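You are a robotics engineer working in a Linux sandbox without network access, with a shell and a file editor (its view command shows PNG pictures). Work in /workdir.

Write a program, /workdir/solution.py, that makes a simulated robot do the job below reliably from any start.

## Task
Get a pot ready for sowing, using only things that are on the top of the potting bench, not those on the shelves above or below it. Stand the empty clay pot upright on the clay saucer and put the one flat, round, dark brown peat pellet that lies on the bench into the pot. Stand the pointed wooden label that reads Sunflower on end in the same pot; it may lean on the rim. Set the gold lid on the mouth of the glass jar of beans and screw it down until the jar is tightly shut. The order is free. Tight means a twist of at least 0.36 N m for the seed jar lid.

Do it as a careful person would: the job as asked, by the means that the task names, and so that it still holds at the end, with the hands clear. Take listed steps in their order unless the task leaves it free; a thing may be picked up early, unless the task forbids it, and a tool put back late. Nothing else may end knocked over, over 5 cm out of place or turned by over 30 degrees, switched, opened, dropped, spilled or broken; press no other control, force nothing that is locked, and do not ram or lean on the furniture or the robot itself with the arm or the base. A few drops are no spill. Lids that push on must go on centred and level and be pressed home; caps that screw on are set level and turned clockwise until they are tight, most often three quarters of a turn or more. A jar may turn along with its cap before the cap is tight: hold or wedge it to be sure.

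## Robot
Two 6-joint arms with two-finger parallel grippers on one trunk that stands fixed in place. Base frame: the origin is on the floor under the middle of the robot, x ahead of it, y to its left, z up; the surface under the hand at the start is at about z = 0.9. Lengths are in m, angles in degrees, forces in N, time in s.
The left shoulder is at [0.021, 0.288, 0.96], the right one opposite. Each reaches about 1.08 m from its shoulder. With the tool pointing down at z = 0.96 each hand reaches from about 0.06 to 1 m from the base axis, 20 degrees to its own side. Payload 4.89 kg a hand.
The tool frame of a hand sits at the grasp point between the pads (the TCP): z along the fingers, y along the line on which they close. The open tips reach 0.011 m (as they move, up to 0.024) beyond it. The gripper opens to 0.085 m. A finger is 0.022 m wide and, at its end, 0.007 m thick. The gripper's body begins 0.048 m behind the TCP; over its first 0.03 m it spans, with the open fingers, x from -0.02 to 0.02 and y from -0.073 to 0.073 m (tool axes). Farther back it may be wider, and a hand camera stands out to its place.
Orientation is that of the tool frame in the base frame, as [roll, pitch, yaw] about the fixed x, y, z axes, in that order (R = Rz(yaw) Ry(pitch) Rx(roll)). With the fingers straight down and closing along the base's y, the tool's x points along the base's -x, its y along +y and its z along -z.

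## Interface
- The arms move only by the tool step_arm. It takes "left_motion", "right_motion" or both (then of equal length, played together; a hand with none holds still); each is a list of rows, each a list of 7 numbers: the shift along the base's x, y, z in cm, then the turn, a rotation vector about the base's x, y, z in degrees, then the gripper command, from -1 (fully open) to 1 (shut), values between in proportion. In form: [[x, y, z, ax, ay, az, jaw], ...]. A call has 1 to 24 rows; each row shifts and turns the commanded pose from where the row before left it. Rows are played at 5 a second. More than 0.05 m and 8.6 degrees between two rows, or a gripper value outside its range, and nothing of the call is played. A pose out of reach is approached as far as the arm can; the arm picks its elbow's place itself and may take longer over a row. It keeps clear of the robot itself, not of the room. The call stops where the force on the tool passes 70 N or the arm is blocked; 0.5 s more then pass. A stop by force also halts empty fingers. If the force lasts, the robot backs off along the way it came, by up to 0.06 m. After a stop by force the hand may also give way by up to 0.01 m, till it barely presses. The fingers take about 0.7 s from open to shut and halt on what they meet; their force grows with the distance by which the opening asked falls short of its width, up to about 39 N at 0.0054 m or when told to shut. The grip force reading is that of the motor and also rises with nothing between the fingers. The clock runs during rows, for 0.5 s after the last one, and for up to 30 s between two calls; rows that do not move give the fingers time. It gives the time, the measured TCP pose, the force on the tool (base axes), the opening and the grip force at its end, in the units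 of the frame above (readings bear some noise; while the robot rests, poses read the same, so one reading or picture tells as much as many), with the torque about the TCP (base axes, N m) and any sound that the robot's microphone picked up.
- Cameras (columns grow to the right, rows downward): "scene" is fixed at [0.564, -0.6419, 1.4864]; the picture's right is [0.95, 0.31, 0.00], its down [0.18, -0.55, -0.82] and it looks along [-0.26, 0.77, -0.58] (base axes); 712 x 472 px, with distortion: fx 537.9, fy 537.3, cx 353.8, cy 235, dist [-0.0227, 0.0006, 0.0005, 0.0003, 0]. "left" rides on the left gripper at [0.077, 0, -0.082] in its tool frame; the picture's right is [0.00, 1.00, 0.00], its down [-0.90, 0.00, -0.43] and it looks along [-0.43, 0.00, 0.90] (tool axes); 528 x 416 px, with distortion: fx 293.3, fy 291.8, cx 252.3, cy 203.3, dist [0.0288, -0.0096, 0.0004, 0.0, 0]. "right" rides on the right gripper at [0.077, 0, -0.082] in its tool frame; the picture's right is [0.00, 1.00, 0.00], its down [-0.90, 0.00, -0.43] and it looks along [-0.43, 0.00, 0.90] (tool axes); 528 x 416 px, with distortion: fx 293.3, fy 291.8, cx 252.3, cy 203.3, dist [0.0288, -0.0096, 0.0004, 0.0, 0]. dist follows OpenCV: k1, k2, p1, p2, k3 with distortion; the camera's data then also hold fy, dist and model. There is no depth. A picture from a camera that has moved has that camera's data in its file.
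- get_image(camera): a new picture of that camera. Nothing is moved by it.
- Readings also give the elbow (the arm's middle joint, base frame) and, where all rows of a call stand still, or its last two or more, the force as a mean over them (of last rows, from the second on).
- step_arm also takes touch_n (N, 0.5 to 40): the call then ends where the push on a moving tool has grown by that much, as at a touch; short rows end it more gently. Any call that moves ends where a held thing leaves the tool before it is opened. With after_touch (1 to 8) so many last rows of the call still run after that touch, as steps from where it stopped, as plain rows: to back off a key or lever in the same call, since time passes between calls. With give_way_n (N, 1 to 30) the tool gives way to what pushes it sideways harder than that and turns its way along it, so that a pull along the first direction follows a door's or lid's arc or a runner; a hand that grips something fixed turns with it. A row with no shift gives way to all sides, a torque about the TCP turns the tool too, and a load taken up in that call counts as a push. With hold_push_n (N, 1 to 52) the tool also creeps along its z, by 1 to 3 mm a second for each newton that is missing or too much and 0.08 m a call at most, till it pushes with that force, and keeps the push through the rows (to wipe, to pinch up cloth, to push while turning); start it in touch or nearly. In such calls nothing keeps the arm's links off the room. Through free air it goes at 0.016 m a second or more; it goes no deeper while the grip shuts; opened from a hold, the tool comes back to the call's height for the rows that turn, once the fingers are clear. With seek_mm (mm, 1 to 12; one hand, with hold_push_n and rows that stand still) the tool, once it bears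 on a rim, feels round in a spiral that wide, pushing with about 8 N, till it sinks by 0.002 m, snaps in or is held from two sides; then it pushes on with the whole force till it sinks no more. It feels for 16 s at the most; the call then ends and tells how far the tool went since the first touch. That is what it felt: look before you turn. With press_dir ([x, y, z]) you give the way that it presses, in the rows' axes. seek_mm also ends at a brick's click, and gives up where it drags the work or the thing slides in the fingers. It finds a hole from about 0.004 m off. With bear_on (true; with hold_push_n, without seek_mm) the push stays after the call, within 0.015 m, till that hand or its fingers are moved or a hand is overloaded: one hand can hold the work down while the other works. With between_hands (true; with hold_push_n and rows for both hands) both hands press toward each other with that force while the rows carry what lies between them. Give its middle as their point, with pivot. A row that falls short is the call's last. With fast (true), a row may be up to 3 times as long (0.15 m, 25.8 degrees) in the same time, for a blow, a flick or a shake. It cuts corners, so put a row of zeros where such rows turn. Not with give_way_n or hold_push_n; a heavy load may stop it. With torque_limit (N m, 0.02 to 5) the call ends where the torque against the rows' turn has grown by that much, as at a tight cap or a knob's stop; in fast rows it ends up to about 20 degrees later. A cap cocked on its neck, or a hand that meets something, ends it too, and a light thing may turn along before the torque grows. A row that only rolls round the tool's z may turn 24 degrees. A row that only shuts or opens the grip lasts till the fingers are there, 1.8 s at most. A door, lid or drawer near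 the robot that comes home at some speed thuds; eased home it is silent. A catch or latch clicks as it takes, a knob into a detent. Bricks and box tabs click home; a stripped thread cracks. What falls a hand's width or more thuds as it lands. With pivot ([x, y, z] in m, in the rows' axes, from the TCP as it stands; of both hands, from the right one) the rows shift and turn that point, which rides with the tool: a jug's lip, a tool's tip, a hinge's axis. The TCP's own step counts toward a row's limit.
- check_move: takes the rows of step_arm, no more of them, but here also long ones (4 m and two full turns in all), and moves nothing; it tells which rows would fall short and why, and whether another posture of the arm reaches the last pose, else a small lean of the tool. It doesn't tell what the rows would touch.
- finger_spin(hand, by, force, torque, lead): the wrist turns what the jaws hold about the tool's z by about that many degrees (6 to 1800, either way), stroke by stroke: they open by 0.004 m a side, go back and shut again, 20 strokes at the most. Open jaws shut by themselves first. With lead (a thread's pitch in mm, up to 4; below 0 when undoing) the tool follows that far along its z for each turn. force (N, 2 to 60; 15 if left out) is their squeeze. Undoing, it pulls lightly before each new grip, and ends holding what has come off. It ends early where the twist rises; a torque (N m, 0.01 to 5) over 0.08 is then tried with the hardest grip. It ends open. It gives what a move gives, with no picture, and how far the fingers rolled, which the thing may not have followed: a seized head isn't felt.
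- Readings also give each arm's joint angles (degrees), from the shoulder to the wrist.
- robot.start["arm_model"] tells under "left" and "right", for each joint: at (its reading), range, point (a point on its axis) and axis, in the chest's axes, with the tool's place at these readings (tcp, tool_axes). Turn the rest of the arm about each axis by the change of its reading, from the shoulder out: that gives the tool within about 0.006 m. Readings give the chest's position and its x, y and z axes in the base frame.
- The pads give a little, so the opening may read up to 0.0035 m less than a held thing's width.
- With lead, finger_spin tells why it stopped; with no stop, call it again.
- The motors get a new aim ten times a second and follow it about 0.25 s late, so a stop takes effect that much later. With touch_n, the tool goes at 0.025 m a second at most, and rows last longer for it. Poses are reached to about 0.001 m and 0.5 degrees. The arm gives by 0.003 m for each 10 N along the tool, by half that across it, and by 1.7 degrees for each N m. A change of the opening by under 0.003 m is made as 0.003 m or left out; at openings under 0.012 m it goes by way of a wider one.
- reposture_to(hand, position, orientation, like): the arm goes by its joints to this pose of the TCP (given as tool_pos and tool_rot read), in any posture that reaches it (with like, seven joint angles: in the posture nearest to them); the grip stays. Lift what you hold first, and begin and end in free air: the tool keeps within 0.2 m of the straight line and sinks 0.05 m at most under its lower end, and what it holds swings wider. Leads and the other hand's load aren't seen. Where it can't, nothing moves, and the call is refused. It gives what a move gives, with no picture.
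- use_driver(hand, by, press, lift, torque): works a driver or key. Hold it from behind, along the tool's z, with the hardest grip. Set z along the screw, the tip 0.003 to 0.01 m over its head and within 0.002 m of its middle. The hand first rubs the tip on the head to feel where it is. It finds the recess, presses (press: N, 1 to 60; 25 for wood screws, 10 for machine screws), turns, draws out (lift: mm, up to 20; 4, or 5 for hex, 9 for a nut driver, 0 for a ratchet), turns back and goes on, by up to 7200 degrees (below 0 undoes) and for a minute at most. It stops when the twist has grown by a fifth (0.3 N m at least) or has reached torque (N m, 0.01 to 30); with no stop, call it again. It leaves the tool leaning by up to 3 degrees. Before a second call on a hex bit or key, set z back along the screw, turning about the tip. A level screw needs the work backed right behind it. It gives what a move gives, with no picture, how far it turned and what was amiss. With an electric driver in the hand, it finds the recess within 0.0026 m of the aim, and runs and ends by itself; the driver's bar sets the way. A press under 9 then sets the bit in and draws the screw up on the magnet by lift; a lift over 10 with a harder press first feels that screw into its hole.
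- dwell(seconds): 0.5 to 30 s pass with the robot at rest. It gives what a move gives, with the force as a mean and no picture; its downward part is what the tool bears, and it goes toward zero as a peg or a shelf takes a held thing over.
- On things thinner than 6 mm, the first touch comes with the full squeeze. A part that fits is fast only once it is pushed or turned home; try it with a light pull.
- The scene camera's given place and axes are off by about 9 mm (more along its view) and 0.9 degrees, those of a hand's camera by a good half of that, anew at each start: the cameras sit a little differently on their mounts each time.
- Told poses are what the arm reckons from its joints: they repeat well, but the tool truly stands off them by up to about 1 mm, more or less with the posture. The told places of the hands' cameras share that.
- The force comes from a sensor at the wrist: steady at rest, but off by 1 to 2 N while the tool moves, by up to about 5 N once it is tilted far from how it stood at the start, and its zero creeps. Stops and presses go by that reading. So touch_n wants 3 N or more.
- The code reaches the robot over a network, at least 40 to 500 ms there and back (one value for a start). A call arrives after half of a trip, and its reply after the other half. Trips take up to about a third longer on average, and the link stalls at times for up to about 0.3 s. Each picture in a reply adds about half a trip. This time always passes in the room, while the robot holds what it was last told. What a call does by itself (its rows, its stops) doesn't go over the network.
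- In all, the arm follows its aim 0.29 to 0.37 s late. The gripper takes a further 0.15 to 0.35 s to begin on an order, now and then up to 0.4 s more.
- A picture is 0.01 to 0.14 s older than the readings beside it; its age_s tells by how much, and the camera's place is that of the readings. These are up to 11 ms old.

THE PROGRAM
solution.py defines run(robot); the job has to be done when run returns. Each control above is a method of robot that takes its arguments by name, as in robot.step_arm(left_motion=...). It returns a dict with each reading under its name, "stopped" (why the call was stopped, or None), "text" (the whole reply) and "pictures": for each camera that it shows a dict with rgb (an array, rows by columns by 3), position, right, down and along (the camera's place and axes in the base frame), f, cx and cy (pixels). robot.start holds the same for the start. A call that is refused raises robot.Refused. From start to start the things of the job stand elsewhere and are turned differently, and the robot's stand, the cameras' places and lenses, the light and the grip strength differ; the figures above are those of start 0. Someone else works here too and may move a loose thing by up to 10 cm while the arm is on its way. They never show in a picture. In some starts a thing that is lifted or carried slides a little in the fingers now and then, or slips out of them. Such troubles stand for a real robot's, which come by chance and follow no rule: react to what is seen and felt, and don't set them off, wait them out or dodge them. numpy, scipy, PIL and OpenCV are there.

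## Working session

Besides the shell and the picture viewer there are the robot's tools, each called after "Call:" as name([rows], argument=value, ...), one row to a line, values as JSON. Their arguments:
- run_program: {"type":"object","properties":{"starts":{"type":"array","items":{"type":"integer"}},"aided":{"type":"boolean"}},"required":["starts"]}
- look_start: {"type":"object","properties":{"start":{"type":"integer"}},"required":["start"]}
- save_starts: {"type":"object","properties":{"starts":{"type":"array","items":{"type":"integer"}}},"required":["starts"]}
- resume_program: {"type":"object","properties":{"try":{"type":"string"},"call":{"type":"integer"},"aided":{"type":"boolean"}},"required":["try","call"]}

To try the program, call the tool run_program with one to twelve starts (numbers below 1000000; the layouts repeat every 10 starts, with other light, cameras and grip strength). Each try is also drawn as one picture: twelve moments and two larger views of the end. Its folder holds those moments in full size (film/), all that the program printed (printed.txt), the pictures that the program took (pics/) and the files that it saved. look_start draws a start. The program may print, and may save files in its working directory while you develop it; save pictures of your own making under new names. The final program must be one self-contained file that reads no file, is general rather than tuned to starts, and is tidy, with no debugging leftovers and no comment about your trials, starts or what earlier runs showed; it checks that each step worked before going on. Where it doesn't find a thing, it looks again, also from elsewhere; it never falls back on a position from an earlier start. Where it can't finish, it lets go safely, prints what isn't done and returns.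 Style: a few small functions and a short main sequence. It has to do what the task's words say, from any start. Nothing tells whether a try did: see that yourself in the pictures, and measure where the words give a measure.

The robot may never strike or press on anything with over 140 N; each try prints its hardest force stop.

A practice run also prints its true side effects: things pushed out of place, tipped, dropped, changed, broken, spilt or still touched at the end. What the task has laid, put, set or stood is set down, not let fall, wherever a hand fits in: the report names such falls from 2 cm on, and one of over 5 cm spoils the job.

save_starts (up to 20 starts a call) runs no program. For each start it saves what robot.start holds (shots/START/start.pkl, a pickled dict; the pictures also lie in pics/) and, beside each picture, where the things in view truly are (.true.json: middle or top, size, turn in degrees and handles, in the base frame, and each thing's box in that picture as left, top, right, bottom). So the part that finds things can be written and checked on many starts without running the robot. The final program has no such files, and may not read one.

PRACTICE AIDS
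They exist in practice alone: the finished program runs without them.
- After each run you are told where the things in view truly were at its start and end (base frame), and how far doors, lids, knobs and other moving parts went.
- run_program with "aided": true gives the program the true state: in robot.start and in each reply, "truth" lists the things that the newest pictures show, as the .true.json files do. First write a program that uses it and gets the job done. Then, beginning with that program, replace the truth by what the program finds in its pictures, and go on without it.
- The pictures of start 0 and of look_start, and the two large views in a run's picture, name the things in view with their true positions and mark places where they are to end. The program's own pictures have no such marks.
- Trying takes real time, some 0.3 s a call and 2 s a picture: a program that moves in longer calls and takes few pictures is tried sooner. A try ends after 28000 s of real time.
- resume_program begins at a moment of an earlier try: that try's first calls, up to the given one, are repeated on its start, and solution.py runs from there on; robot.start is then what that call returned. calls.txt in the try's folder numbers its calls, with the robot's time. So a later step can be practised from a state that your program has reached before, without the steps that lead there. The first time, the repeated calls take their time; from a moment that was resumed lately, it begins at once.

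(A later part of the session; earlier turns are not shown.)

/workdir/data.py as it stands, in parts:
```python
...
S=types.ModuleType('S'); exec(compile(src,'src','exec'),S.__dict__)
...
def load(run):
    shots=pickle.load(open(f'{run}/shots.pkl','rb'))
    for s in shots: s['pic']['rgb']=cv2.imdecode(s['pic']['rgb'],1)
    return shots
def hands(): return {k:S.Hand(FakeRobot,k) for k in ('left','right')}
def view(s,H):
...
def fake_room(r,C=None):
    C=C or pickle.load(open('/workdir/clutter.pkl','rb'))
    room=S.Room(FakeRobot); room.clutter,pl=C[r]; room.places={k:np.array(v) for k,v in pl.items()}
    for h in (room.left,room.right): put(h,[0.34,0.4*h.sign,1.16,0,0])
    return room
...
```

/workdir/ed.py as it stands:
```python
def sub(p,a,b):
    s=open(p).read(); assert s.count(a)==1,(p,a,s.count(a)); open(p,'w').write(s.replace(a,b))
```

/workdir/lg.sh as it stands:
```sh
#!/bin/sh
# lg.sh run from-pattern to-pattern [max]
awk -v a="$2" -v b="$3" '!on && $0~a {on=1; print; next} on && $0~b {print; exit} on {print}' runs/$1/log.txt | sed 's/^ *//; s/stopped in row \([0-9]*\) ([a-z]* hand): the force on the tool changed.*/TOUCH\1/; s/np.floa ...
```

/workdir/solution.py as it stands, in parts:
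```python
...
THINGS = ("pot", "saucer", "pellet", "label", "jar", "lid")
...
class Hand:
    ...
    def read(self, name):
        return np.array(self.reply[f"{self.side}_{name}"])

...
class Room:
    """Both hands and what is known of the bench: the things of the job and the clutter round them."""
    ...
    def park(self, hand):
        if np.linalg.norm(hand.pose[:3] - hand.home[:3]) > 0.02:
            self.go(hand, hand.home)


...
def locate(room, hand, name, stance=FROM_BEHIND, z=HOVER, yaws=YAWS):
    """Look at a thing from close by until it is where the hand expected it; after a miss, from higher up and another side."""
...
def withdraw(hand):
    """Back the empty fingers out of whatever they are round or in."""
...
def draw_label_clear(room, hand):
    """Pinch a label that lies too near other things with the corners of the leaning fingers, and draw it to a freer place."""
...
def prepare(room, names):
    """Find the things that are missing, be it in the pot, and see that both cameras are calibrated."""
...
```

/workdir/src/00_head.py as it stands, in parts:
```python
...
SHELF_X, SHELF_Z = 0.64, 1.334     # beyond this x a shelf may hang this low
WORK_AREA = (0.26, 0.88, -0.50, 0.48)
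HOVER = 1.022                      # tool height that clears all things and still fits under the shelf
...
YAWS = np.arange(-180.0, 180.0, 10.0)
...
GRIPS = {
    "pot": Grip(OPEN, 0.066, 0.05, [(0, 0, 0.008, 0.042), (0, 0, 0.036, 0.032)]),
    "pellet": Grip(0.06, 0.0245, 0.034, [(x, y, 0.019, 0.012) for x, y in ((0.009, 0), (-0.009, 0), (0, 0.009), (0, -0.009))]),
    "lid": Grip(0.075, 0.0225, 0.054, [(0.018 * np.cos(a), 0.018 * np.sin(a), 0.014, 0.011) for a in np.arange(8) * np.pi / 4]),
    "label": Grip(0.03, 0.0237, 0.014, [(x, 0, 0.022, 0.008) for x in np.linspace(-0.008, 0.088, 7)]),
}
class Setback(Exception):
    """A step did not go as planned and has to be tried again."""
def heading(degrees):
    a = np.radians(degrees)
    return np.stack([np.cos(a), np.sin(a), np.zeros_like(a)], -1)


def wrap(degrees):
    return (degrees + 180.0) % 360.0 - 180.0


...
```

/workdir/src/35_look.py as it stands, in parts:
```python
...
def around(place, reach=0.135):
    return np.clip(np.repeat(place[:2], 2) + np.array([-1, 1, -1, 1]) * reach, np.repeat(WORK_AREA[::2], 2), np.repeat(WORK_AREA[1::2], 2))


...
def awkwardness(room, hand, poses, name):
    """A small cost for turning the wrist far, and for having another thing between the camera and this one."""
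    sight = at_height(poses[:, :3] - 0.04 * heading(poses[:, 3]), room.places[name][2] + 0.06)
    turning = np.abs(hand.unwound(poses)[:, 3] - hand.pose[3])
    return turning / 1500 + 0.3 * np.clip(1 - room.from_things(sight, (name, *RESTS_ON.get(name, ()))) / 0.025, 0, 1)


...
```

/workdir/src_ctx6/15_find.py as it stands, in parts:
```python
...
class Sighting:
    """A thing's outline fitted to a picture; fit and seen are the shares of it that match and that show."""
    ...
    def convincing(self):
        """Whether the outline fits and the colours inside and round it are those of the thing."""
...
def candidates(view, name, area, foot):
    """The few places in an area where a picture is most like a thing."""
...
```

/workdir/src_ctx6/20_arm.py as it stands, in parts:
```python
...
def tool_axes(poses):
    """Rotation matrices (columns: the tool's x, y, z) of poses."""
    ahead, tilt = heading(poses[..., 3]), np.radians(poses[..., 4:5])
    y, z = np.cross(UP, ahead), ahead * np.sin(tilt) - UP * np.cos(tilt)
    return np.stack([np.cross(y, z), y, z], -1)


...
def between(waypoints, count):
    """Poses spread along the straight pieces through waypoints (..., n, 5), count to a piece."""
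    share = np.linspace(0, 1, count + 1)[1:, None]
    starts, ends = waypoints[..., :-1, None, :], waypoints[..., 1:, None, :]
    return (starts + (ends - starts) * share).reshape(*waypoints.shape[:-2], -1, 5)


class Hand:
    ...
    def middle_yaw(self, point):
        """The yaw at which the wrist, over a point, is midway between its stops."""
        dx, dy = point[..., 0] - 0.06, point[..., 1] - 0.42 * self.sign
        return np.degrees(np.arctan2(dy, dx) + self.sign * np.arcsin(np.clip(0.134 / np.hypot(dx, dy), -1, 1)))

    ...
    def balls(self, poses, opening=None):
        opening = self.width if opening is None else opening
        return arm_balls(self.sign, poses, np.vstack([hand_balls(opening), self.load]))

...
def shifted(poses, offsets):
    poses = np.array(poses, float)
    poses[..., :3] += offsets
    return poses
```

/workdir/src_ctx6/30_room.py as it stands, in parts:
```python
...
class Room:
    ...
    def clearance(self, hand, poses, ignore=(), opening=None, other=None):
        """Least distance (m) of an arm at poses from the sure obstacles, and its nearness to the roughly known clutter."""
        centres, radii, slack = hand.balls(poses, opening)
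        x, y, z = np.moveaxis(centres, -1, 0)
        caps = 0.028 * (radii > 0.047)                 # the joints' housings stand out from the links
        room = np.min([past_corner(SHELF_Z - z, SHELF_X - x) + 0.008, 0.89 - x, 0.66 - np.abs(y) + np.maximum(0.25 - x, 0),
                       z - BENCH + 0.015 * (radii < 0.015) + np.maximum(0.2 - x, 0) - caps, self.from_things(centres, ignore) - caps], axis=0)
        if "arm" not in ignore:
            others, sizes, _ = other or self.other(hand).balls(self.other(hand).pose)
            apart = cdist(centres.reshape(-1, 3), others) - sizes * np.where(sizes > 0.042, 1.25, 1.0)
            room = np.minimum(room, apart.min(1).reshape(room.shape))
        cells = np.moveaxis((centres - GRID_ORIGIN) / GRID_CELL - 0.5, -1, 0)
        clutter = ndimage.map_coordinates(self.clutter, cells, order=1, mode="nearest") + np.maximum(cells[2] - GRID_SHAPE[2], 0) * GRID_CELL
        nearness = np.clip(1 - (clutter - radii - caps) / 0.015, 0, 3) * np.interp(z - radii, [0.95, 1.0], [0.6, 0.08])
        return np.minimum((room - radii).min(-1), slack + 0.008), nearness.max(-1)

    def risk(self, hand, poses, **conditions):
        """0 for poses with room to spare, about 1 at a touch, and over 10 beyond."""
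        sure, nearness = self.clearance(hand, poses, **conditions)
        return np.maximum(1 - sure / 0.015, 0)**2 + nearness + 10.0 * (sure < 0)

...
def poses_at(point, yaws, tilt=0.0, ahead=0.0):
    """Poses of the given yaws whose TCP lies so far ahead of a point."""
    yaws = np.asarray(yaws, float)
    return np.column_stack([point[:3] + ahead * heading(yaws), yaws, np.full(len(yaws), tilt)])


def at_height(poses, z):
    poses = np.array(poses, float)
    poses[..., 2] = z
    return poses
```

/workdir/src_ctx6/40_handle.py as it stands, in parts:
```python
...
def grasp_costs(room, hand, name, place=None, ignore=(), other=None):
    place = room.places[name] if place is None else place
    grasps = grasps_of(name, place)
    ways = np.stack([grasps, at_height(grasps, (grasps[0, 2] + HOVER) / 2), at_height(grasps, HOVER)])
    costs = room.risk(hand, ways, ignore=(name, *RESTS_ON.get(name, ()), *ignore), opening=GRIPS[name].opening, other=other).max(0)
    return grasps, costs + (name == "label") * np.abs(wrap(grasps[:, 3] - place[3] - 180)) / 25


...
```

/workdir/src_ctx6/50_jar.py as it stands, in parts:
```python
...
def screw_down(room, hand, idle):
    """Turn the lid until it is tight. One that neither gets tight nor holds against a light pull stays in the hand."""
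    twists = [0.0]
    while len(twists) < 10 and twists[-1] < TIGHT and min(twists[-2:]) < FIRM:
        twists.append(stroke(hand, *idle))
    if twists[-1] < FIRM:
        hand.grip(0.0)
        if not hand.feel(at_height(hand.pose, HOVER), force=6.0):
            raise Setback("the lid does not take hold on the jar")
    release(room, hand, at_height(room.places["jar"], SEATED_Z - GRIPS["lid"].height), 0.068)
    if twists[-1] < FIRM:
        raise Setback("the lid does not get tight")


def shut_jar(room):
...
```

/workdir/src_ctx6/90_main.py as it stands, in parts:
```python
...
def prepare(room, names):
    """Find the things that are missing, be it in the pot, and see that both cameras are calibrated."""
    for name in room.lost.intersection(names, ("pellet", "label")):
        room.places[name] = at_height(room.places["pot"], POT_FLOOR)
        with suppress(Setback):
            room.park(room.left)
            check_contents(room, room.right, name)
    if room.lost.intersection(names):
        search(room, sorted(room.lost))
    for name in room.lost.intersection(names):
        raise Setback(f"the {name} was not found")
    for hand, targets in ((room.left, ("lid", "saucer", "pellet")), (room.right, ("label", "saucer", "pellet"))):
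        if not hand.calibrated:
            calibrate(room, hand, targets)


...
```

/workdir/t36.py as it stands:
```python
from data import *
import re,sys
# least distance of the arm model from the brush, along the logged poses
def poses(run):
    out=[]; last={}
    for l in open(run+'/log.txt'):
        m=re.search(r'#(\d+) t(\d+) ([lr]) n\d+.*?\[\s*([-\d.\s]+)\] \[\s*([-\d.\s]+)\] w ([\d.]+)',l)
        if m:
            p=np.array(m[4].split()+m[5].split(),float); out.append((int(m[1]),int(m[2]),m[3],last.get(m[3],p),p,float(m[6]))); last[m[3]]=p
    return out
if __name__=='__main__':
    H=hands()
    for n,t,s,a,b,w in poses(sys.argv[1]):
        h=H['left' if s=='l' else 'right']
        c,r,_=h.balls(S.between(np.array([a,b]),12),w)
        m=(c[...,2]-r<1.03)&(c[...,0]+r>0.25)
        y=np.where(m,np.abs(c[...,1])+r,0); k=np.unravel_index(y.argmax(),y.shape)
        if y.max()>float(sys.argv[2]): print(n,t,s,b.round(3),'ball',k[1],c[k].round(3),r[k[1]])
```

View /workdir/view/a.png

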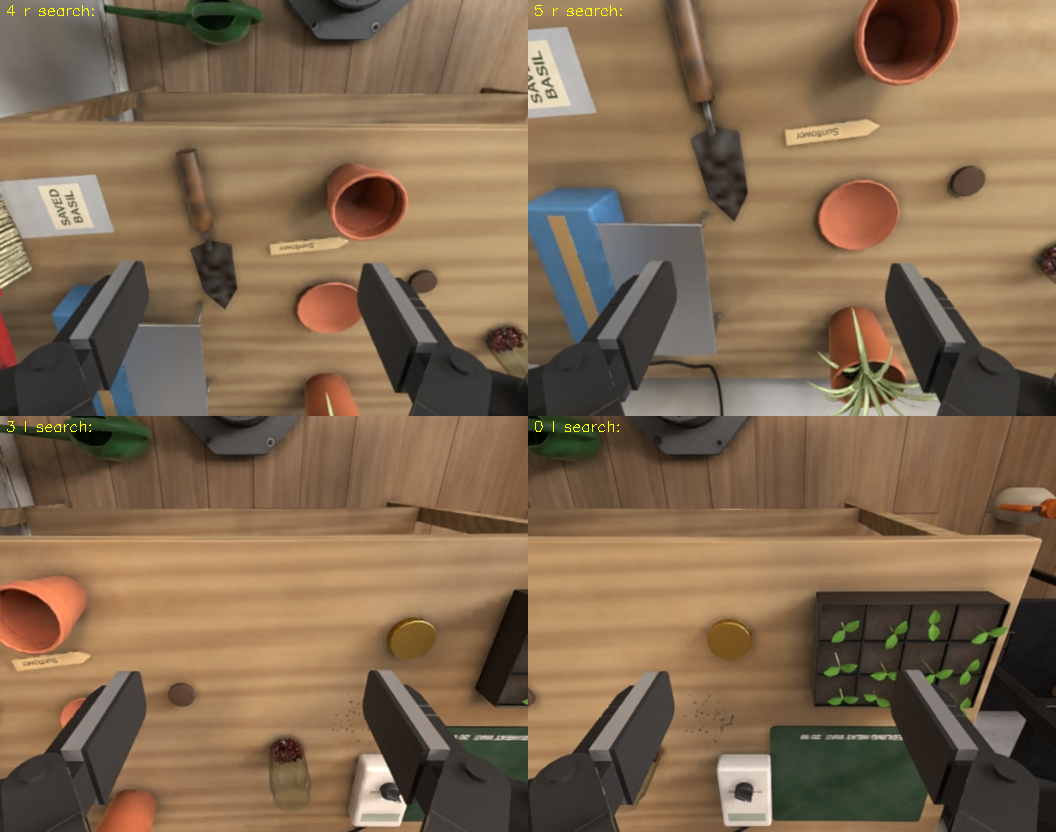

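```bash
cd /workdir && python3 - <<'E'
import json,glob
seen={}
for f in sorted(glob.glob('/workdir/shots/*/pics/*.true.json')):
    s=int(f.split('/')[3]); d=json.load(open(f)); d=d if isinstance(d,list) else d['things']
    for t in d:
        if 0.89<t['centre'][2]<1.33 and (t['name'] not in seen or (s%10==0 and seen[t['name']]['start']%10)): seen[t['name']]=dict(t,start=s)
for n,t in seen.items():
    if 'drawer' in n and 'thyme' not in n or n in ('clay pot','clay saucer','seed jar','seed jar lid','peat pellet','plant label'): continue
    print(n,*[v for k,v in t.items() if k in ('centre','size','foot_top_z','handles','start')])
E
grep -n "0.66 - np.abs" src/30_room.py | cut -c1-60; python3 - <<'E'
from data import *
shots=load('runs/028_start68')
print([(i,s['side'],s['pos'].round(2).tolist()) for i,s in enumerate(shots) if s['side']=='right' and s['pos'][1]<-0.3])
E
python3 - <<'E'
import cv2,numpy as np,glob
ims=[cv2.imread(f'/workdir/shots/{s}/pics/000_right.png') for s in (2,3,7)]
cv2.imwrite('/workdir/view/a.png',np.hstack(ims))
E
```

```text
heat mat dial [0.712, 0.258, 0.94] [[0.712, 0.258, 0.944]] 0
seedling tray [0.46, 0.47, 0.934] [0.154, 0.214, 0.069] [0.9, 0.969] 0
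garden trowel [0.478, -0.38, 0.913] [0.265, 0.06, 0.026] [0.9, 0.926] 0
spider plant [0.739, -0.223, 0.975] [0.216, 0.189, 0.149] [0.9, 1.049] 1
bag sealer press arm [0.654, -0.6, 1.065] [[0.583, -0.6, 1.129]] 1
heat mat [0.68, 0.348, 0.916] [0.365, 0.24, 0.032] [0.9, 0.932] 1
bag sealer [0.66, -0.54, 0.945] [0.3, 0.2, 0.09] [0.9, 0.99] 1
seed pouch [0.43, -0.53, 0.901] 12
hand brush [0.52, -0.62, 0.939] [0.284, 0.036, 0.078] [0.9, 0.978] [[0.604, -0.62, 0.963]] 2
bag sealer plug [0.94, -0.33, 1.1] [0.026, 0.032, 0.026] [1.084, 1.116] 2
57:        room = np.min([past_corner(SHELF_Z - z, SHELF_X -
[(4, 'right', [0.38, -0.32, 1.17])]
```

```bash
cd /workdir && cat > t38.py <<'E'
from t36 import *
OFF={0:(0,0),1:(-.05,-.05),2:(0,.05),3:(.05,0),4:(0,-.05),5:(0,0),6:(0,0),7:(0,.05),8:(.05,0),9:(0,-.05)}
def sealer(layout):
    dx,dy=OFF[layout]; m=np.array([0.704+dx,-0.55+dy,1.065]); d=np.array([-0.848,0,0.53])
    return m+np.linspace(-0.15,0.14,15)[:,None]*d
if __name__=='__main__':
  H=hands(); h=H['right']
  for run in sorted(glob.glob('runs/02[2478]_start*')):
    try: P=poses(run)
    except FileNotFoundError: continue
    pts=sealer(int(run[-1])); best=(9,)
    for n,t,s,a,b,w in P:
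        if s!='r': continue
        q=S.between(np.array([a,b]),6); c,r,_=h.balls(q,w); r=r+0.028*(r>0.047)
        d=np.linalg.norm(c[:,:,None]-pts,axis=-1).min(-1)-r-0.03
        k=np.unravel_index(d.argmin(),d.shape)
        if d.min()<best[0]: best=(d.min(),n,q[k[0]].round(2),k[1],c[k].round(2))
    if best[0]<0.04: print(run[5:],f"{best[0]:.3f}",*best[1:])
E
python3 t38.py; grep -h "lid" runs/027_start62/log.txt | head -3 | cut -c1-200 | grep -o "'lid': array([^)]*)"
```

```text
027_start58 -0.054 434 [ 0.65 -0.24  1.02 99.9  70.  ] 25 [ 0.6  -0.53  1.18]
027_start66 -0.010 498 [  0.69  -0.37   0.96 -89.9    0.3 ] 26 [ 0.57 -0.48  1.2 ]
028_start68 -0.061 361 [  0.65  -0.21   1.02 110.03  69.8 ] 26 [ 0.64 -0.54  1.18]
'lid': array([0.4568, 0.2968, 0.9   , 0.    ])
```

```bash
cd /workdir && cat > t39.py <<'E'
from t38 import *
H=hands(); h=H['right']
for run in sorted(glob.glob('runs/02[2478]_start*')):
    try: P=poses(run)
    except FileNotFoundError: continue
    best=(0,)
    for n,t,s,a,b,w in P:
        if s!='r': continue
        q=S.between(np.array([a,b]),6); c,r,_=h.balls(q,w); r=r+0.028*(r>0.047)
        y=np.where((c[...,2]-r<1.30)&(c[...,0]+r>0.22),-c[...,1]+r,0); k=np.unravel_index(y.argmax(),y.shape)
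        if y.max()>best[0]: best=(y.max(),n,q[k[0]].round(2),k[1],c[k].round(2))
    if best[0]>0.54: print(run[5:],f"{best[0]:.3f}",*best[1:])
E
python3 t39.py; python3 - <<'E'
import cv2,glob
im=cv2.imread('/workdir/runs/028_start77/film.png'); cv2.imwrite('/workdir/view/a.png',im[600:,700:1220])
E
```

```text
022_start41 0.544 56 [ 0.41 -0.37  1.12  0.1   0.03] 26 [ 0.28 -0.47  1.36]
022_start44 0.541 208 [ 0.39 -0.36  1.12 -8.9  -4.85] 26 [ 0.29 -0.47  1.37]
022_start48 0.541 176 [ 0.37 -0.37  1.13  6.7  -0.55] 26 [ 0.24 -0.46  1.37]
022_start49 0.549 67 [ 0.42 -0.37  1.12 -0.1  -0.07] 26 [ 0.29 -0.47  1.36]
024_start41 0.544 56 [ 0.41 -0.37  1.12  0.1   0.07] 26 [ 0.28 -0.47  1.36]
024_start54 0.604 526 [ 0.58 -0.23  1.02 69.5  70.2 ] 26 [ 0.36 -0.53  1.1 ]
024_start58 0.541 418 [  0.43  -0.35   1.12 -39.9   -4.  ] 26 [ 0.32 -0.47  1.37]
024_start59 0.549 67 [ 0.42 -0.37  1.12 -0.03 -0.03] 26 [ 0.29 -0.47  1.36]
027_start58 0.647 434 [ 0.65 -0.24  1.02 99.9  70.  ] 26 [ 0.59 -0.57  1.18]
027_start61 0.549 539 [ 0.47 -0.2   0.98 91.77 44.7 ] 26 [ 0.35 -0.47  1.18]
027_start64 0.541 67 [ 0.35 -0.38  1.12 -0.2   0.1 ] 26 [ 0.21 -0.46  1.36]
027_start66 0.557 495 [  0.69  -0.37   1.02 -99.8    0.3 ] 26 [ 0.57 -0.48  1.26]
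028_start61 0.545 56 [ 0.41 -0.37  1.12  0.    0.  ] 26 [ 0.28 -0.47  1.36]
028_start68 0.636 362 [  0.66  -0.24   1.02 110.2   70.  ] 26 [ 0.65 -0.56  1.18]
028_start69 0.611 516 [ 0.57 -0.22  1.01 80.2  70.2 ] 26 [ 0.4  -0.54  1.14]
028_start71 0.543 87 [ 0.41 -0.37  1.12  0.    0.03] 26 [ 0.29 -0.47  1.36]
028_start74 0.544 189 [ 0.38 -0.37  1.13  1.2   0.1 ] 26 [ 0.24 -0.47  1.38]
028_start79 0.550 67 [ 0.42 -0.38  1.12  0.   -0.07] 26 [ 0.29 -0.47  1.36]
```

View /workdir/view/a.png

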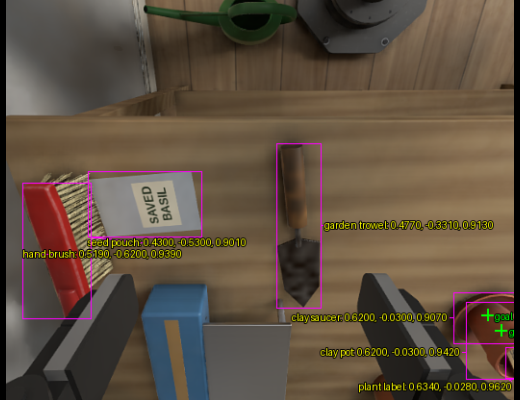

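```bash
cd /workdir && python3 - <<'E'
from ed import sub
sub('src/00_head.py','''WORK_AREA = (''','''TALL_CORNERS = ((0.50, -0.47, 1.19), (0.22, -0.55, 1.30))      # beyond, right of and under these: the sealer's arm, the seed chest
WORK_AREA = (''')
sub('src/30_room.py','''        return np.minimum((room - radii).min(-1), slack + 0.008), nearness.max(-1)
''','''        for far, side, top in TALL_CORNERS:
            nearness += np.clip((np.min([x - far, side - y, top - z], axis=0) + radii + caps) / 0.05, 0, 2)**2
        return np.minimum((room - radii).min(-1), slack + 0.008), nearness.max(-1)
''')
E
cat > t40.py <<'E'
from t38 import *
C=pickle.load(open('clutter.pkl','rb')); print(list(C)[:3],len(C))
for key in list(C)[:10]:
    room=fake_room(key,C); lay=int(key[-1]); pts=sealer(lay)
    pl=room.places; pl['pot']=S.at_height(pl['saucer'],0.905); label=pl.pop('label'); pl.pop('pellet'); pl['lid']=S.at_height(pl['jar'],0.98)
    for h in (room.right,):
        pot=pl['pot']; h.load=S.shifted(S.GRIPS['label'].balls,-S.LABEL_DEPTH*S.UP); put(h,[0.31,-0.2,0.94,180,0],0.018)
        ends=S.poses_at(S.at_height(pot,0.92),S.YAWS,70,-0.003); ends[:,:3]-=S.tool_axes(ends)@S.LABEL_TIP
        ways=np.stack([S.shifted(ends,o) for o in (0.0,0.075*S.UP,-0.07*S.heading(S.YAWS))])
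        costs=room.risk(h,ways,ignore=("pot","saucer","pellet")).max(0)+(S.wrap(S.YAWS-h.middle_yaw(pot))/200)**2+S.awkwardness(room,h,ends,'pot')
        o=np.argsort(costs)[:6]; print(lay,pot[:2].round(2),[(int(S.YAWS[k]),round(float(costs[k]),2)) for k in o])
        h.load=np.zeros((0,4)); pl['label']=label
        print('    label grasp',[round(float(S.grasp_costs(room,hh,'label',ignore=('arm',))[1].min()),2) for hh in (room.right,room.left)])
E
python3 t40.py
```

```text
['/workdir/runs/007_start1', '/workdir/runs/007_start2', '/workdir/runs/007_start3'] 12
1 [0.68 0.05] [(120, 0.36), (90, 0.4), (110, 0.42), (100, 0.43), (80, 0.64), (70, 1.4)]
    label grasp [0.01, 0.01]
2 [0.65 0.08] [(30, 0.1), (20, 0.11), (10, 0.12), (0, 0.14), (-10, 0.37), (90, 0.39)]
    label grasp [0.0, 0.0]
3 [ 0.63 -0.02] [(20, 0.11), (10, 0.12), (120, 0.27), (110, 0.28), (100, 0.38), (130, 0.41)]
    label grasp [0.31, 0.41]
4 [ 0.6  -0.19] [(-10, 0.14), (-20, 0.16), (0, 0.34), (10, 0.82), (-120, 0.85), (20, 0.86)]
    label grasp [0.32, 0.0]
5 [ 0.59 -0.04] [(10, 0.12), (0, 0.13), (-10, 0.15), (20, 0.39), (120, 0.4), (130, 0.56)]
    label grasp [0.0, 0.16]
6 [0.41 0.04] [(50, 0.09), (40, 0.09), (30, 0.1), (20, 0.12), (10, 0.13), (120, 0.2)]
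    label grasp [0.01, 13.91]
7 [ 0.62 -0.03] [(10, 0.12), (0, 0.13), (-10, 0.15), (110, 0.4), (120, 0.48), (100, 0.68)]
    label grasp [0.0, 0.0]
8 [ 0.64 -0.2 ] [(-30, 0.7), (-20, 0.74), (60, 1.44), (50, 1.66), (40, 1.71), (30, 1.78)]
    label grasp [0.14, 0.14]
9 [ 0.58 -0.17] [(-10, 0.14), (0, 0.14), (-20, 0.17), (10, 0.69), (-120, 0.71), (70, 0.88)]
    label grasp [1.56, 43.67]
0 [ 0.58 -0.06] [(10, 0.12), (0, 0.13), (-10, 0.15), (80, 0.55), (130, 0.56), (120, 0.69)]
    label grasp [0.0, 0.0]
```

```bash
cd /workdir && for s in 69 73; do echo == $s; grep -B14 -m1 "Setback the label is not in the hand" runs/028_start$s/log.txt | grep -v image | sed 's/^ *//; s/np.float64//g; s/  */ /g' | cut -c1-130 | tail -11; done
cat > exp/p_draw.py <<'E'


def _run(robot):
    room = Room(robot)
    prepare(room, THINGS)
    room.park(room.left)
    draw_label_clear(room, room.right)
    withdraw(room.right)
    want = room.places['label']
    print('wanted', want, 'seen', locate(room, room.right, 'label').place)
E
cat src/*.py exp/debug.py exp/p_draw.py > solution.py
```

```text
== 69
> notice label
= seen label [ 0.5807 -0.3283 0.9 163.3667] fit 1.00 seen 1.00 err [-1.3 -0.3]
= seen label [ 0.5807 -0.3283 0.9 163.3667] fit 1.00 seen 1.00 err [-1.3 -0.3]
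#409 t598 r n1 [ 0.5801 -0.3271 0.9638] [60. -0.] w 0.0305 F [0.0, 0.5, 0.1] Tz -0.01 
#411 t602 r n11 [ 0.6184 -0.3398 0.9514] [-16.7 -0.3] w 0.0305 F [0.0, 0.1, 0.6] Tz -0.01 
* label (0.538, -0.26, 0.9, -22.0, 0)
#413 t603 r n1 [ 0.6186 -0.3399 0.9284] [-16.6 -0.3] w 0.0305 F [0.2, -0.1, 0.1] Tz 0.01 
#414 t606 r n10 {'touch_n': 4.0} [ 0.6186 -0.3398 0.9236] [-16.6 -0.2] w 0.0305 F [-0.1, -0.1, 1.2] Tz -0.01 stopped in row 9 (rig
> close_on label
#415 t608 r n1 [ 0.6184 -0.3395 0.9244] [-16.6 -0.2] w 0.0089 F [-0.6, 0.4, 2.3] Tz -0.01 
! Setback the label is not in the hand
== 73
= seen label [ 0.5736 -0.2439 0.9 69.6731] fit 1.00 seen 1.00 err [-0.4 0.1]
#325 t340 r n1 [ 0.5733 -0.244 0.9638] [119.8 -0. ] w 0.0296 F [-0.1, 0.4, 0.2] Tz 0.02 
#327 t345 r n13 [ 0.5552 -0.2136 0.9618] [29. -0.2] w 0.0296 F [-0.5, 0.4, 0.1] Tz 0.0 
* label (0.614, -0.165, 0.9, -112.0, 0)
#329 t348 r n14 [ 0.5591 -0.2404 0.9515] [-75.9 -0.3] w 0.0296 F [-0.5, 0.6, -0.1] Tz -0.03 
#331 t350 r n5 [ 0.5599 -0.2816 0.9509] [-110.4 -0.3] w 0.0296 F [0.0, 0.7, -0.3] Tz 0.0 
#333 t351 r n1 [ 0.5601 -0.2816 0.9286] [-110.4 -0.2] w 0.0296 F [-0.1, 0.2, -0.1] Tz -0.02 
#334 t353 r n10 {'touch_n': 4.0} [ 0.5604 -0.2816 0.9236] [-110.4 -0.2] w 0.0296 F [-0.6, -0.2, 0.5] Tz 0.0 stopped in row 7 (righ
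> close_on label
#335 t354 r n1 [ 0.5603 -0.2814 0.9243] [-110.4 -0.2] w 0.0092 F [-1.2, -0.2, 2.0] Tz -0.03 
! Setback the label is not in the hand
```

Call:
run_program(starts=[8,4], aided=true)

```text
start 8: the program ran to its end; ended at 0 s after 0 calls; force stops 0; side effects: none; picture: runs/030_start8/film.png
truly, at the start (base frame, m): clay pot middle [0.44, -0.197, 0.937], turned 122.0 degrees; clay saucer middle [0.643, -0.198, 0.907], turned -9.0 degrees; peat pellet middle [0.595, -0.066, 0.904], turned -96.0 degrees; plant label middle [0.535, -0.239, 0.901], turned -82.0 degrees; seed jar middle [0.71, 0.093, 0.944], turned 107.0 degrees; seed jar lid middle [0.5, 0.25, 0.906], turned 180.0 degrees; garden trowel middle [0.527, -0.381, 0.913], turned -172.0 degrees; peat pellet middle [0.824, 0.108, 1.364], turned -90.0 degrees; plant label middle [0.818, -0.221, 1.361], turned -91.0 degrees; peat pellet middle [0.832, 0.059, 1.364], turned -94.0 degrees; peat pellet middle [0.822, 0.01, 1.364], turned -92.0 degrees; heat mat dial middle [0.762, 0.258, 0.94], turned to -60.0 degrees (shut -60.0, open 60.0); seedling tray middle [0.51, 0.47, 0.934], turned 180.0 degrees
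truly, at the end (base frame, m): clay pot middle [0.44, -0.197, 0.937], turned 122.0 degrees; clay saucer middle [0.643, -0.198, 0.907], turned -9.0 degrees; peat pellet middle [0.595, -0.066, 0.904], turned -96.0 degrees; plant label middle [0.535, -0.239, 0.901], turned -82.0 degrees; seed jar middle [0.71, 0.093, 0.944], turned 107.0 degrees; seed jar lid middle [0.5, 0.25, 0.906], turned 180.0 degrees; garden trowel middle [0.527, -0.381, 0.913], turned -172.0 degrees; peat pellet middle [0.824, 0.108, 1.364], turned -90.0 degrees; plant label middle [0.818, -0.221, 1.361], turned -91.0 degrees; peat pellet middle [0.832, 0.059, 1.364], turned -94.0 degrees; peat pellet middle [0.822, 0.01, 1.364], turned -92.0 degrees; heat mat dial middle [0.762, 0.258, 0.94], turned to -60.0 degrees (shut -60.0, open 60.0); seedling tray middle [0.51, 0.47, 0.934], turned 180.0 degrees
truly, parts that move: heat mat dial turns from -60 (shut) to 60 (open) degrees: -60 at the start, -60 to -60 on the way, -60 at the end
Traceback (most recent call last):
  File "solution.py", line 1347, in run
    try: _run(_Proxy(robot))
         ~~~~^^^^^^^^^^^^^^^
  File "solution.py", line 1356, in _run
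    prepare(room, THINGS)
    ~~~~~~~^^^^^^^^^^^^^^
  File "solution.py", line 1248, in prepare
    room.places[name] = at_height(room.places["pot"], POT_FLOOR)
                                  ~~~~~~~~~~~^^^^^^^
KeyError: 'pot'

calls 0 pics 0 real 0 cpu 0

start 4: the program ran to its end; ended at 0 s after 0 calls; force stops 0; side effects: none; picture: runs/030_start4/film.png
truly, at the start (base frame, m): clay pot middle [0.351, -0.097, 0.937], turned -2.0 degrees; clay saucer middle [0.596, -0.189, 0.907], turned 29.0 degrees; peat pellet middle [0.381, -0.175, 0.904], turned -76.0 degrees; plant label middle [0.376, -0.326, 0.901], turned 177.0 degrees; seed jar middle [0.519, -0.017, 0.944], turned 128.0 degrees; seed jar lid middle [0.45, 0.2, 0.906], turned -180.0 degrees; garden trowel middle [0.478, -0.43, 0.913], turned -172.0 degrees; heat mat dial middle [0.712, 0.208, 0.94], turned to -60.0 degrees (shut -60.0, open 60.0); seedling tray middle [0.46, 0.42, 0.934], turned -180.0 degrees; bag sealer press arm middle [0.704, -0.6, 1.065], turned to -32.0 degrees (shut -32.0, open 0.0); heat mat middle [0.73, 0.348, 0.916], turned -90.0 degrees; spider plant middle [0.789, -0.223, 0.975], turned -180.0 degrees
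truly, at the end (base frame, m): clay pot middle [0.351, -0.097, 0.937], turned -2.0 degrees; clay saucer middle [0.596, -0.189, 0.907], turned 29.0 degrees; peat pellet middle [0.381, -0.175, 0.904], turned -76.0 degrees; plant label middle [0.376, -0.326, 0.901], turned 177.0 degrees; seed jar middle [0.519, -0.017, 0.944], turned 128.0 degrees; seed jar lid middle [0.45, 0.2, 0.906], turned -180.0 degrees; garden trowel middle [0.478, -0.43, 0.913], turned -172.0 degrees; heat mat dial middle [0.712, 0.208, 0.94], turned to -60.0 degrees (shut -60.0, open 60.0); seedling tray middle [0.46, 0.42, 0.934], turned -180.0 degrees; bag sealer press arm middle [0.704, -0.6, 1.065], turned to -32.0 degrees (shut -32.0, open 0.0); heat mat middle [0.73, 0.348, 0.916], turned -90.0 degrees; spider plant middle [0.789, -0.223, 0.975], turned -180.0 degrees
truly, parts that move: heat mat dial turns from -60 (shut) to 60 (open) degrees: -60 at the start, -60 to -60 on the way, -60 at the end; bag sealer press arm turns from -32 (shut) to 0 (open) degrees: -32 at the start, -32 to -32 on the way, -32 at the end
Traceback (most recent call last):
  File "solution.py", line 1347, in run
    try: _run(_Proxy(robot))
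         ~~~~^^^^^^^^^^^^^^^
  File "solution.py", line 1356, in _run
    prepare(room, THINGS)
    ~~~~~~~^^^^^^^^^^^^^^
  File "solution.py", line 1248, in prepare
    room.places[name] = at_height(room.places["pot"], POT_FLOOR)
                                  ~~~~~~~~~~~^^^^^^^
KeyError: 'pot'

calls 0 pics 0 real 0 cpu 0
```

```bash
cd /workdir && sed -i 's/prepare(room, THINGS)/prepare(room, ("pot",))/' exp/p_draw.py && cat src/*.py exp/debug.py exp/p_draw.py > solution.py
```

```text
(no output)
```

Call:
run_program(starts=[8,4], aided=true)

```text
start 8: the program ran to its end; ended at 121 s after 106 calls; force stops 0; side effects: none; picture: runs/031_start8/film.png
truly, at the start (base frame, m): clay pot middle [0.44, -0.197, 0.937], turned 122.0 degrees; clay saucer middle [0.643, -0.198, 0.907], turned -9.0 degrees; peat pellet middle [0.595, -0.066, 0.904], turned -96.0 degrees; plant label middle [0.535, -0.239, 0.901], turned -82.0 degrees; seed jar middle [0.71, 0.093, 0.944], turned 107.0 degrees; seed jar lid middle [0.5, 0.25, 0.906], turned 180.0 degrees; garden trowel middle [0.527, -0.381, 0.913], turned -172.0 degrees; peat pellet middle [0.824, 0.108, 1.364], turned -90.0 degrees; plant label middle [0.818, -0.221, 1.361], turned -91.0 degrees; peat pellet middle [0.832, 0.059, 1.364], turned -94.0 degrees; peat pellet middle [0.822, 0.01, 1.364], turned -92.0 degrees; heat mat dial middle [0.762, 0.258, 0.94], turned to -60.0 degrees (shut -60.0, open 60.0); seedling tray middle [0.51, 0.47, 0.934], turned 180.0 degrees
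truly, at the end (base frame, m): clay pot middle [0.44, -0.197, 0.937], turned 122.0 degrees; clay saucer middle [0.643, -0.198, 0.907], turned -9.0 degrees; peat pellet middle [0.595, -0.066, 0.904], turned -96.0 degrees; plant label middle [0.596, -0.275, 0.901], turned -82.0 degrees; seed jar middle [0.71, 0.093, 0.944], turned 107.0 degrees; garden trowel middle [0.527, -0.381, 0.913], turned -172.0 degrees; spider plant middle [0.839, -0.173, 0.975], turned 180.0 degrees; seedling tray middle [0.51, 0.47, 0.934], turned 180.0 degrees; seed jar lid middle [0.5, 0.25, 0.906], turned 180.0 degrees; plant label middle [0.818, -0.221, 1.361], turned -91.0 degrees; plant label middle [0.847, -0.34, 1.361], turned -93.0 degrees; plant label middle [0.854, -0.221, 1.361], turned -87.0 degrees
truly, parts that move: heat mat dial turns from -60 (shut) to 60 (open) degrees: -60 at the start, -60 to -60 on the way, -60 at the end; bag sealer press arm turns from -32 (shut) to 0 (open) degrees: -32 at the start, -32 to -32 on the way, -32 at the end
wanted [ 0.5952 -0.273   0.9    97.5692] seen [ 0.5961 -0.2738  0.9    97.9836]
calls 106 pics 24 real 203 cpu 18

start 4: the program ran to its end; ended at 110 s after 77 calls; force stops 0; side effects: none; picture: runs/031_start4/film.png
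truly, at the start (base frame, m): clay pot middle [0.351, -0.097, 0.937], turned -2.0 degrees; clay saucer middle [0.596, -0.189, 0.907], turned 29.0 degrees; peat pellet middle [0.381, -0.175, 0.904], turned -76.0 degrees; plant label middle [0.376, -0.326, 0.901], turned 177.0 degrees; seed jar middle [0.519, -0.017, 0.944], turned 128.0 degrees; seed jar lid middle [0.45, 0.2, 0.906], turned -180.0 degrees; garden trowel middle [0.478, -0.43, 0.913], turned -172.0 degrees; heat mat dial middle [0.712, 0.208, 0.94], turned to -60.0 degrees (shut -60.0, open 60.0); seedling tray middle [0.46, 0.42, 0.934], turned -180.0 degrees; bag sealer press arm middle [0.704, -0.6, 1.065], turned to -32.0 degrees (shut -32.0, open 0.0); heat mat middle [0.73, 0.348, 0.916], turned -90.0 degrees; spider plant middle [0.789, -0.223, 0.975], turned -180.0 degrees
truly, at the end (base frame, m): clay pot middle [0.351, -0.097, 0.937], turned -2.0 degrees; clay saucer middle [0.596, -0.189, 0.907], turned 29.0 degrees; peat pellet middle [0.381, -0.175, 0.904], turned -76.0 degrees; plant label middle [0.376, -0.326, 0.901], turned 177.0 degrees; seed jar middle [0.519, -0.017, 0.944], turned 128.0 degrees; garden trowel middle [0.478, -0.43, 0.913], turned -172.0 degrees; seedling tray middle [0.46, 0.42, 0.934], turned -180.0 degrees; seed pouch middle [0.43, -0.63, 0.901], its own corners [[0.467, -0.562, 0.9], [0.382, -0.569, 0.9], [0.393, -0.698, 0.9], [0.478, -0.691, 0.9]], 100% lying open; seed jar lid middle [0.45, 0.2, 0.906], turned -180.0 degrees; bag sealer middle [0.71, -0.54, 0.945], turned 180.0 degrees; spider plant middle [0.789, -0.223, 0.975], turned -180.0 degrees
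truly, parts that move: heat mat dial turns from -60 (shut) to 60 (open) degrees: -60 at the start, -60 to -60 on the way, -60 at the end; bag sealer press arm turns from -32 (shut) to 0 (open) degrees: -32 at the start, -32 to -32 on the way, -32 at the end
Traceback (most recent call last):
  File "solution.py", line 1347, in run
    try: _run(_Proxy(robot))
         ~~~~^^^^^^^^^^^^^^^
  File "solution.py", line 1356, in _run
    prepare(room, ("pot",))
    ~~~~~~~^^^^^^^^^^^^^^^^
  File "solution.py", line 1258, in prepare
    calibrate(room, hand, targets)
    ~~~~~~~~~^^^^^^^^^^^^^^^^^^^^^
  File "solution.py", line 1325, in g
    out = f(*a, **k)
  File "solution.py", line 806, in calibrate
    raise Setback(f"the {hand.side} camera could not be set by the {name}")
<run_path>.Setback: the right camera could not be set by the label

calls 77 pics 19 real 168 cpu 16
```

```bash
cd /workdir && W=130 ./lg.sh 031_start4 "calibrate \\\\('label" "XXXX" 50 | grep -v "> notice"; grep -c "could not be set" runs/02[478]_*/printed.txt | grep -v ":0"
```

```text
> calibrate ('label', 'saucer', 'pellet')
#61 t91 l n3 [0.4067 0.218 1.1246] [-22.5 0.2] w 0.0852 F [0.2, -0.3, -0.6] Tz 0.0 
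#63 t93 l n3 [0.3878 0.2908 1.1476] [-7.1 0.2] w 0.0852 F [-1.3, -0.3, -0.7] Tz 0.02 
#65 t95 l n3 [0.3398 0.399 1.1611] [-0.1 0.3] w 0.0852 F [0.0, 0.0, 0.2] Tz 0.02 
> locate label
#67 t97 r n4 [0.3787 -0.334 1.0317] [0. -0.1] w 0.0852 F [-0.1, 0.3, 0.7] Tz 0.01 
#68 image 15
= seen label [0.3775 -0.3341 0.9 -2.779] fit 1.00 seen 1.00 err [1.5 -8.1]
= seen label [0.3775 -0.3341 0.9 -2.779] fit 1.00 seen 1.00 err [1.5 -8.1]
#70 t100 r n2 [0.3782 -0.3335 1.0216] [-10.1 -0.] w 0.0852 F [0.1, 0.6, 0.5] Tz 0.0 
#71 image 16
= seen label [0.3762 -0.3341 0.9 -2.8321] fit 1.00 seen 1.00 err [0.2 -8.1]
#73 t103 r n2 [0.3779 -0.3341 0.964] [-10. -0.1] w 0.0852 F [0.2, 0.6, 0.6] Tz 0.02 
#74 image 17
= seen label [0.3743 -0.3334 0.9 -2.8077] fit 1.00 seen 1.00 err [-1.7 -7.4]
#76 t109 r n14 [0.3779 -0.3339 1.0219] [-110.2 0.2] w 0.0852 F [-0.2, 0.4, 0.0] Tz 0.0 
#77 image 18
! Setback the right camera could not be set by the label
runs/024_start50/printed.txt:1
runs/024_start55/printed.txt:1
```

```bash
cd /workdir && cat > t41.py <<'E'
from data import *
shots=load('runs/031_start4'); H=hands()
for i in range(19): v=view(shots[i],H)
s=shots[18]; t=s['truth']['label']; place=np.array([t[0],t[1],0.9,t[3]+180])
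print(t,[c.round(3) for c in S.candidates(v,'label',S.around(place),0.9)][:4])
g=S.Sighting(v,'label',place); print(g.place,g.fit,g.seen,g.convincing())
im=s['pic']['rgb'].copy(); im[v.hidden>0]=im[v.hidden>0]//2
for p in g.edges.pixels: cv2.circle(im,tuple(int(u) for u in p),1,(255,0,0),-1)
cv2.imwrite('view/a.png',im[...,::-1])
E
python3 t41.py; for s in 50 55; do grep -B12 -m1 "could not be set" runs/024_start$s/log.txt | grep -E "seen|\*|image|Setback" | cut -c1-120; done
```

```text
(0.376, -0.326, 0.9, 177.0, 0) [array([ 0.28 , -0.261,  0.9  , 90.   ]), array([ 0.28 , -0.329,  0.9  , 90.   ]), array([ 0.28 , -0.374,  0.9  , 90.   ]), array([ 0.403, -0.441,  0.9  ,  6.   ])]
[ 3.68150694e-01 -3.24090509e-01  9.00000000e-01  3.57161676e+02] 0.7925925925925923 1.0000000000000004 True
      = seen label [ 0.4007 -0.2016  0.9    89.9544] fit 0.97 seen 1.00 err [-0.3  0.4]
    = seen label [ 0.4007 -0.2016  0.9    89.9544] fit 0.97 seen 1.00 err [-0.3  0.4]
  #71 image 16
    = seen label [ 0.4002 -0.2017  0.9    89.9504] fit 0.96 seen 1.00 err [-0.8  0.3]
     * label (0.404, -0.156, 0.9, -91.0, 0)
  #74 image 17
     * label (0.406, -0.139, 0.9, -91.0, 0)
    = seen label [ 0.4039 -0.1418  0.9    88.9159] fit 1.00 seen 0.93 err [-2.1 -2.8]
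  ! Setback the right camera could not be set by the label
    #96 image 24
      = seen label [  0.3869  -0.2181   0.9    316.2589] fit 0.97 seen 1.00 err [-1.1  3.9]
    #99 image 25
      = seen label [  0.3862  -0.22     0.9    316.176 ] fit 1.00 seen 1.00 err [-1.8  2. ]
    = seen label [  0.3862  -0.22     0.9    316.176 ] fit 1.00 seen 1.00 err [-1.8  2. ]
  #102 image 26
  ! Setback the right camera could not be set by the label
```

View /workdir/view/a.png

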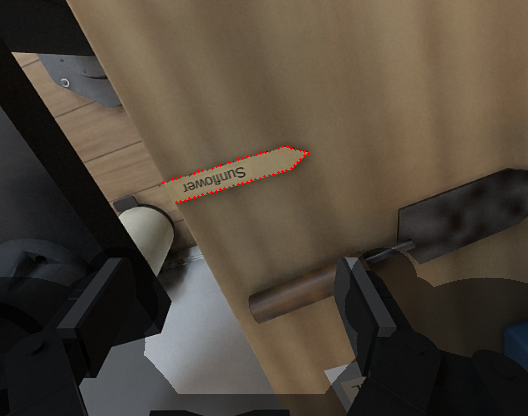

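```bash
cd /workdir && for r in runs/02[478]_*; do [ -f $r/log.txt ] && awk -v r=${r#runs/} '/> stroke/{s=1} s && /^ *= /{t=t sprintf(" %.2f",$2); s=0} /\* lid/{z=$5; tl=$7} END{print r, t, "| lid foot z", z, "tilt", tl}' $r/log.txt; done | awk '{n=0; for(i=2;i<=NF && $i!="|";i++) n++; print n" strokes, last twist "$(n+1)", "$(NF-2), $NF}' | sort | uniq -c
```

```text
      4 5 strokes, last twist 0.55, 0.979, 0)
      7 5 strokes, last twist 0.56, 0.979, 0)
      3 5 strokes, last twist 0.57, 0.979, 0)
      3 5 strokes, last twist 0.58, 0.979, 0)
      1 5 strokes, last twist 0.59, 0.979, 0)
      4 5 strokes, last twist 0.60, 0.979, 0)
      3 5 strokes, last twist 0.61, 0.979, 0)
      2 5 strokes, last twist 0.62, 0.979, 0)
      1 5 strokes, last twist 0.63, 0.979, 0)
      1 5 strokes, last twist 0.64, 0.979, 0)
      1 5 strokes, last twist 0.82, 0.978, 0)
      1 6 strokes, last twist 0.65, 0.979, 0)
```

```bash
cd /workdir && for r in runs/02[478]_*; do [ -f $r/log.txt ] && awk -v r=${r#runs/} '/> stroke/{s=1; t=""} s && /^ *#/{x=$0; sub(/.*Tz /,"",x); sub(/ .*/,"",x); t=t" "x} s && /^ *= /{if ($2>0.615) print r, t; s=0}' $r/log.txt; done
```

```text
024_start50  0.01 0.28 0.5 0.59 0.65 0.03 0.02
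024_start53  -0.01 0.26 0.5 0.54 0.59 0.64 -0.01 0.0
024_start56  0.01 0.31 0.5 0.6 0.54 0.58 0.49 0.47 0.33 0.11 0.85 0.03 0.02
024_start58  0.02 0.31 0.49 0.52 0.59 0.64 0.02 0.01
027_start53  0.0 0.64 0.01 0.02
027_start67  0.01 0.32 0.45 0.5 0.56 0.64 0.03 0.0
```

```bash
cd /workdir && python3 - <<'E'
from ed import sub
sub('src/90_main.py','''    if room.lost.intersection(names):
        search''','''    if room.lost.intersection(names) or not room.front:
        search''')
sub('src/50_jar.py','''        raise Setback("the lid does not get tight")
''','''        raise Setback("the lid does not get tight")
    print(f"The lid is tight at {twists[-1]:.2f} N m.")
''')
sub('src/90_main.py','''    """Find the things that are missing, be it in the pot, and see that both cameras are calibrated."""''','''    """Find the things that are missing, looking first into the pot, and see that both cameras are calibrated."""''')
sub('src/00_head.py','''TALL_CORNERS = ((0.50, -0.47, 1.19), (0.22, -0.55, 1.30))      # beyond, right of and under these: the sealer's arm, the seed chest
''','''TALL_CORNERS = ((0.50, -0.47, 1.19), (0.22, -0.55, 1.30))  # the sealer's arm and the seed chest: beyond, right of and under these
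''')
import glob
files=sorted(glob.glob('src/*.py'))
for k,f in enumerate(files):
    t=open(f).read().strip('\n')+'\n'
    open(f,'w').write(('\n\n' if k else '')+t)
E
./build.sh; awk 'length>140' solution.py | wc -l; awk 'length>120' solution.py | wc -l; grep -n -i -E "debug|truth|trial|start [0-9]|earlier|pickle|open\(" solution.py; python3 - <<'E'
import ast,re
src=open('/workdir/solution.py').read(); tree=ast.parse(src)
names=[n.name for n in ast.walk(tree) if isinstance(n,(ast.FunctionDef,ast.ClassDef))]+[t.id for n in tree.body if isinstance(n,ast.Assign) for x in n.targets for t in ast.walk(x) if isinstance(t,ast.Name)]
print('unused',[n for n in names if len(re.findall(r'\b'+n+r'\b',src))<2], 'defs',sum(isinstance(n,ast.FunctionDef) for n in ast.walk(tree)), 'longest',max((n.end_lineno-n.lineno+1,n.name) for n in ast.walk(tree) if isinstance(n,ast.FunctionDef)))
print(re.findall(r'\n{4,}',src))
E
cp solution.py final_v1.py
```

```text
1285 solution.py
3
42
unused ['run'] defs 110 longest (28, 'arm_balls')
[]
```

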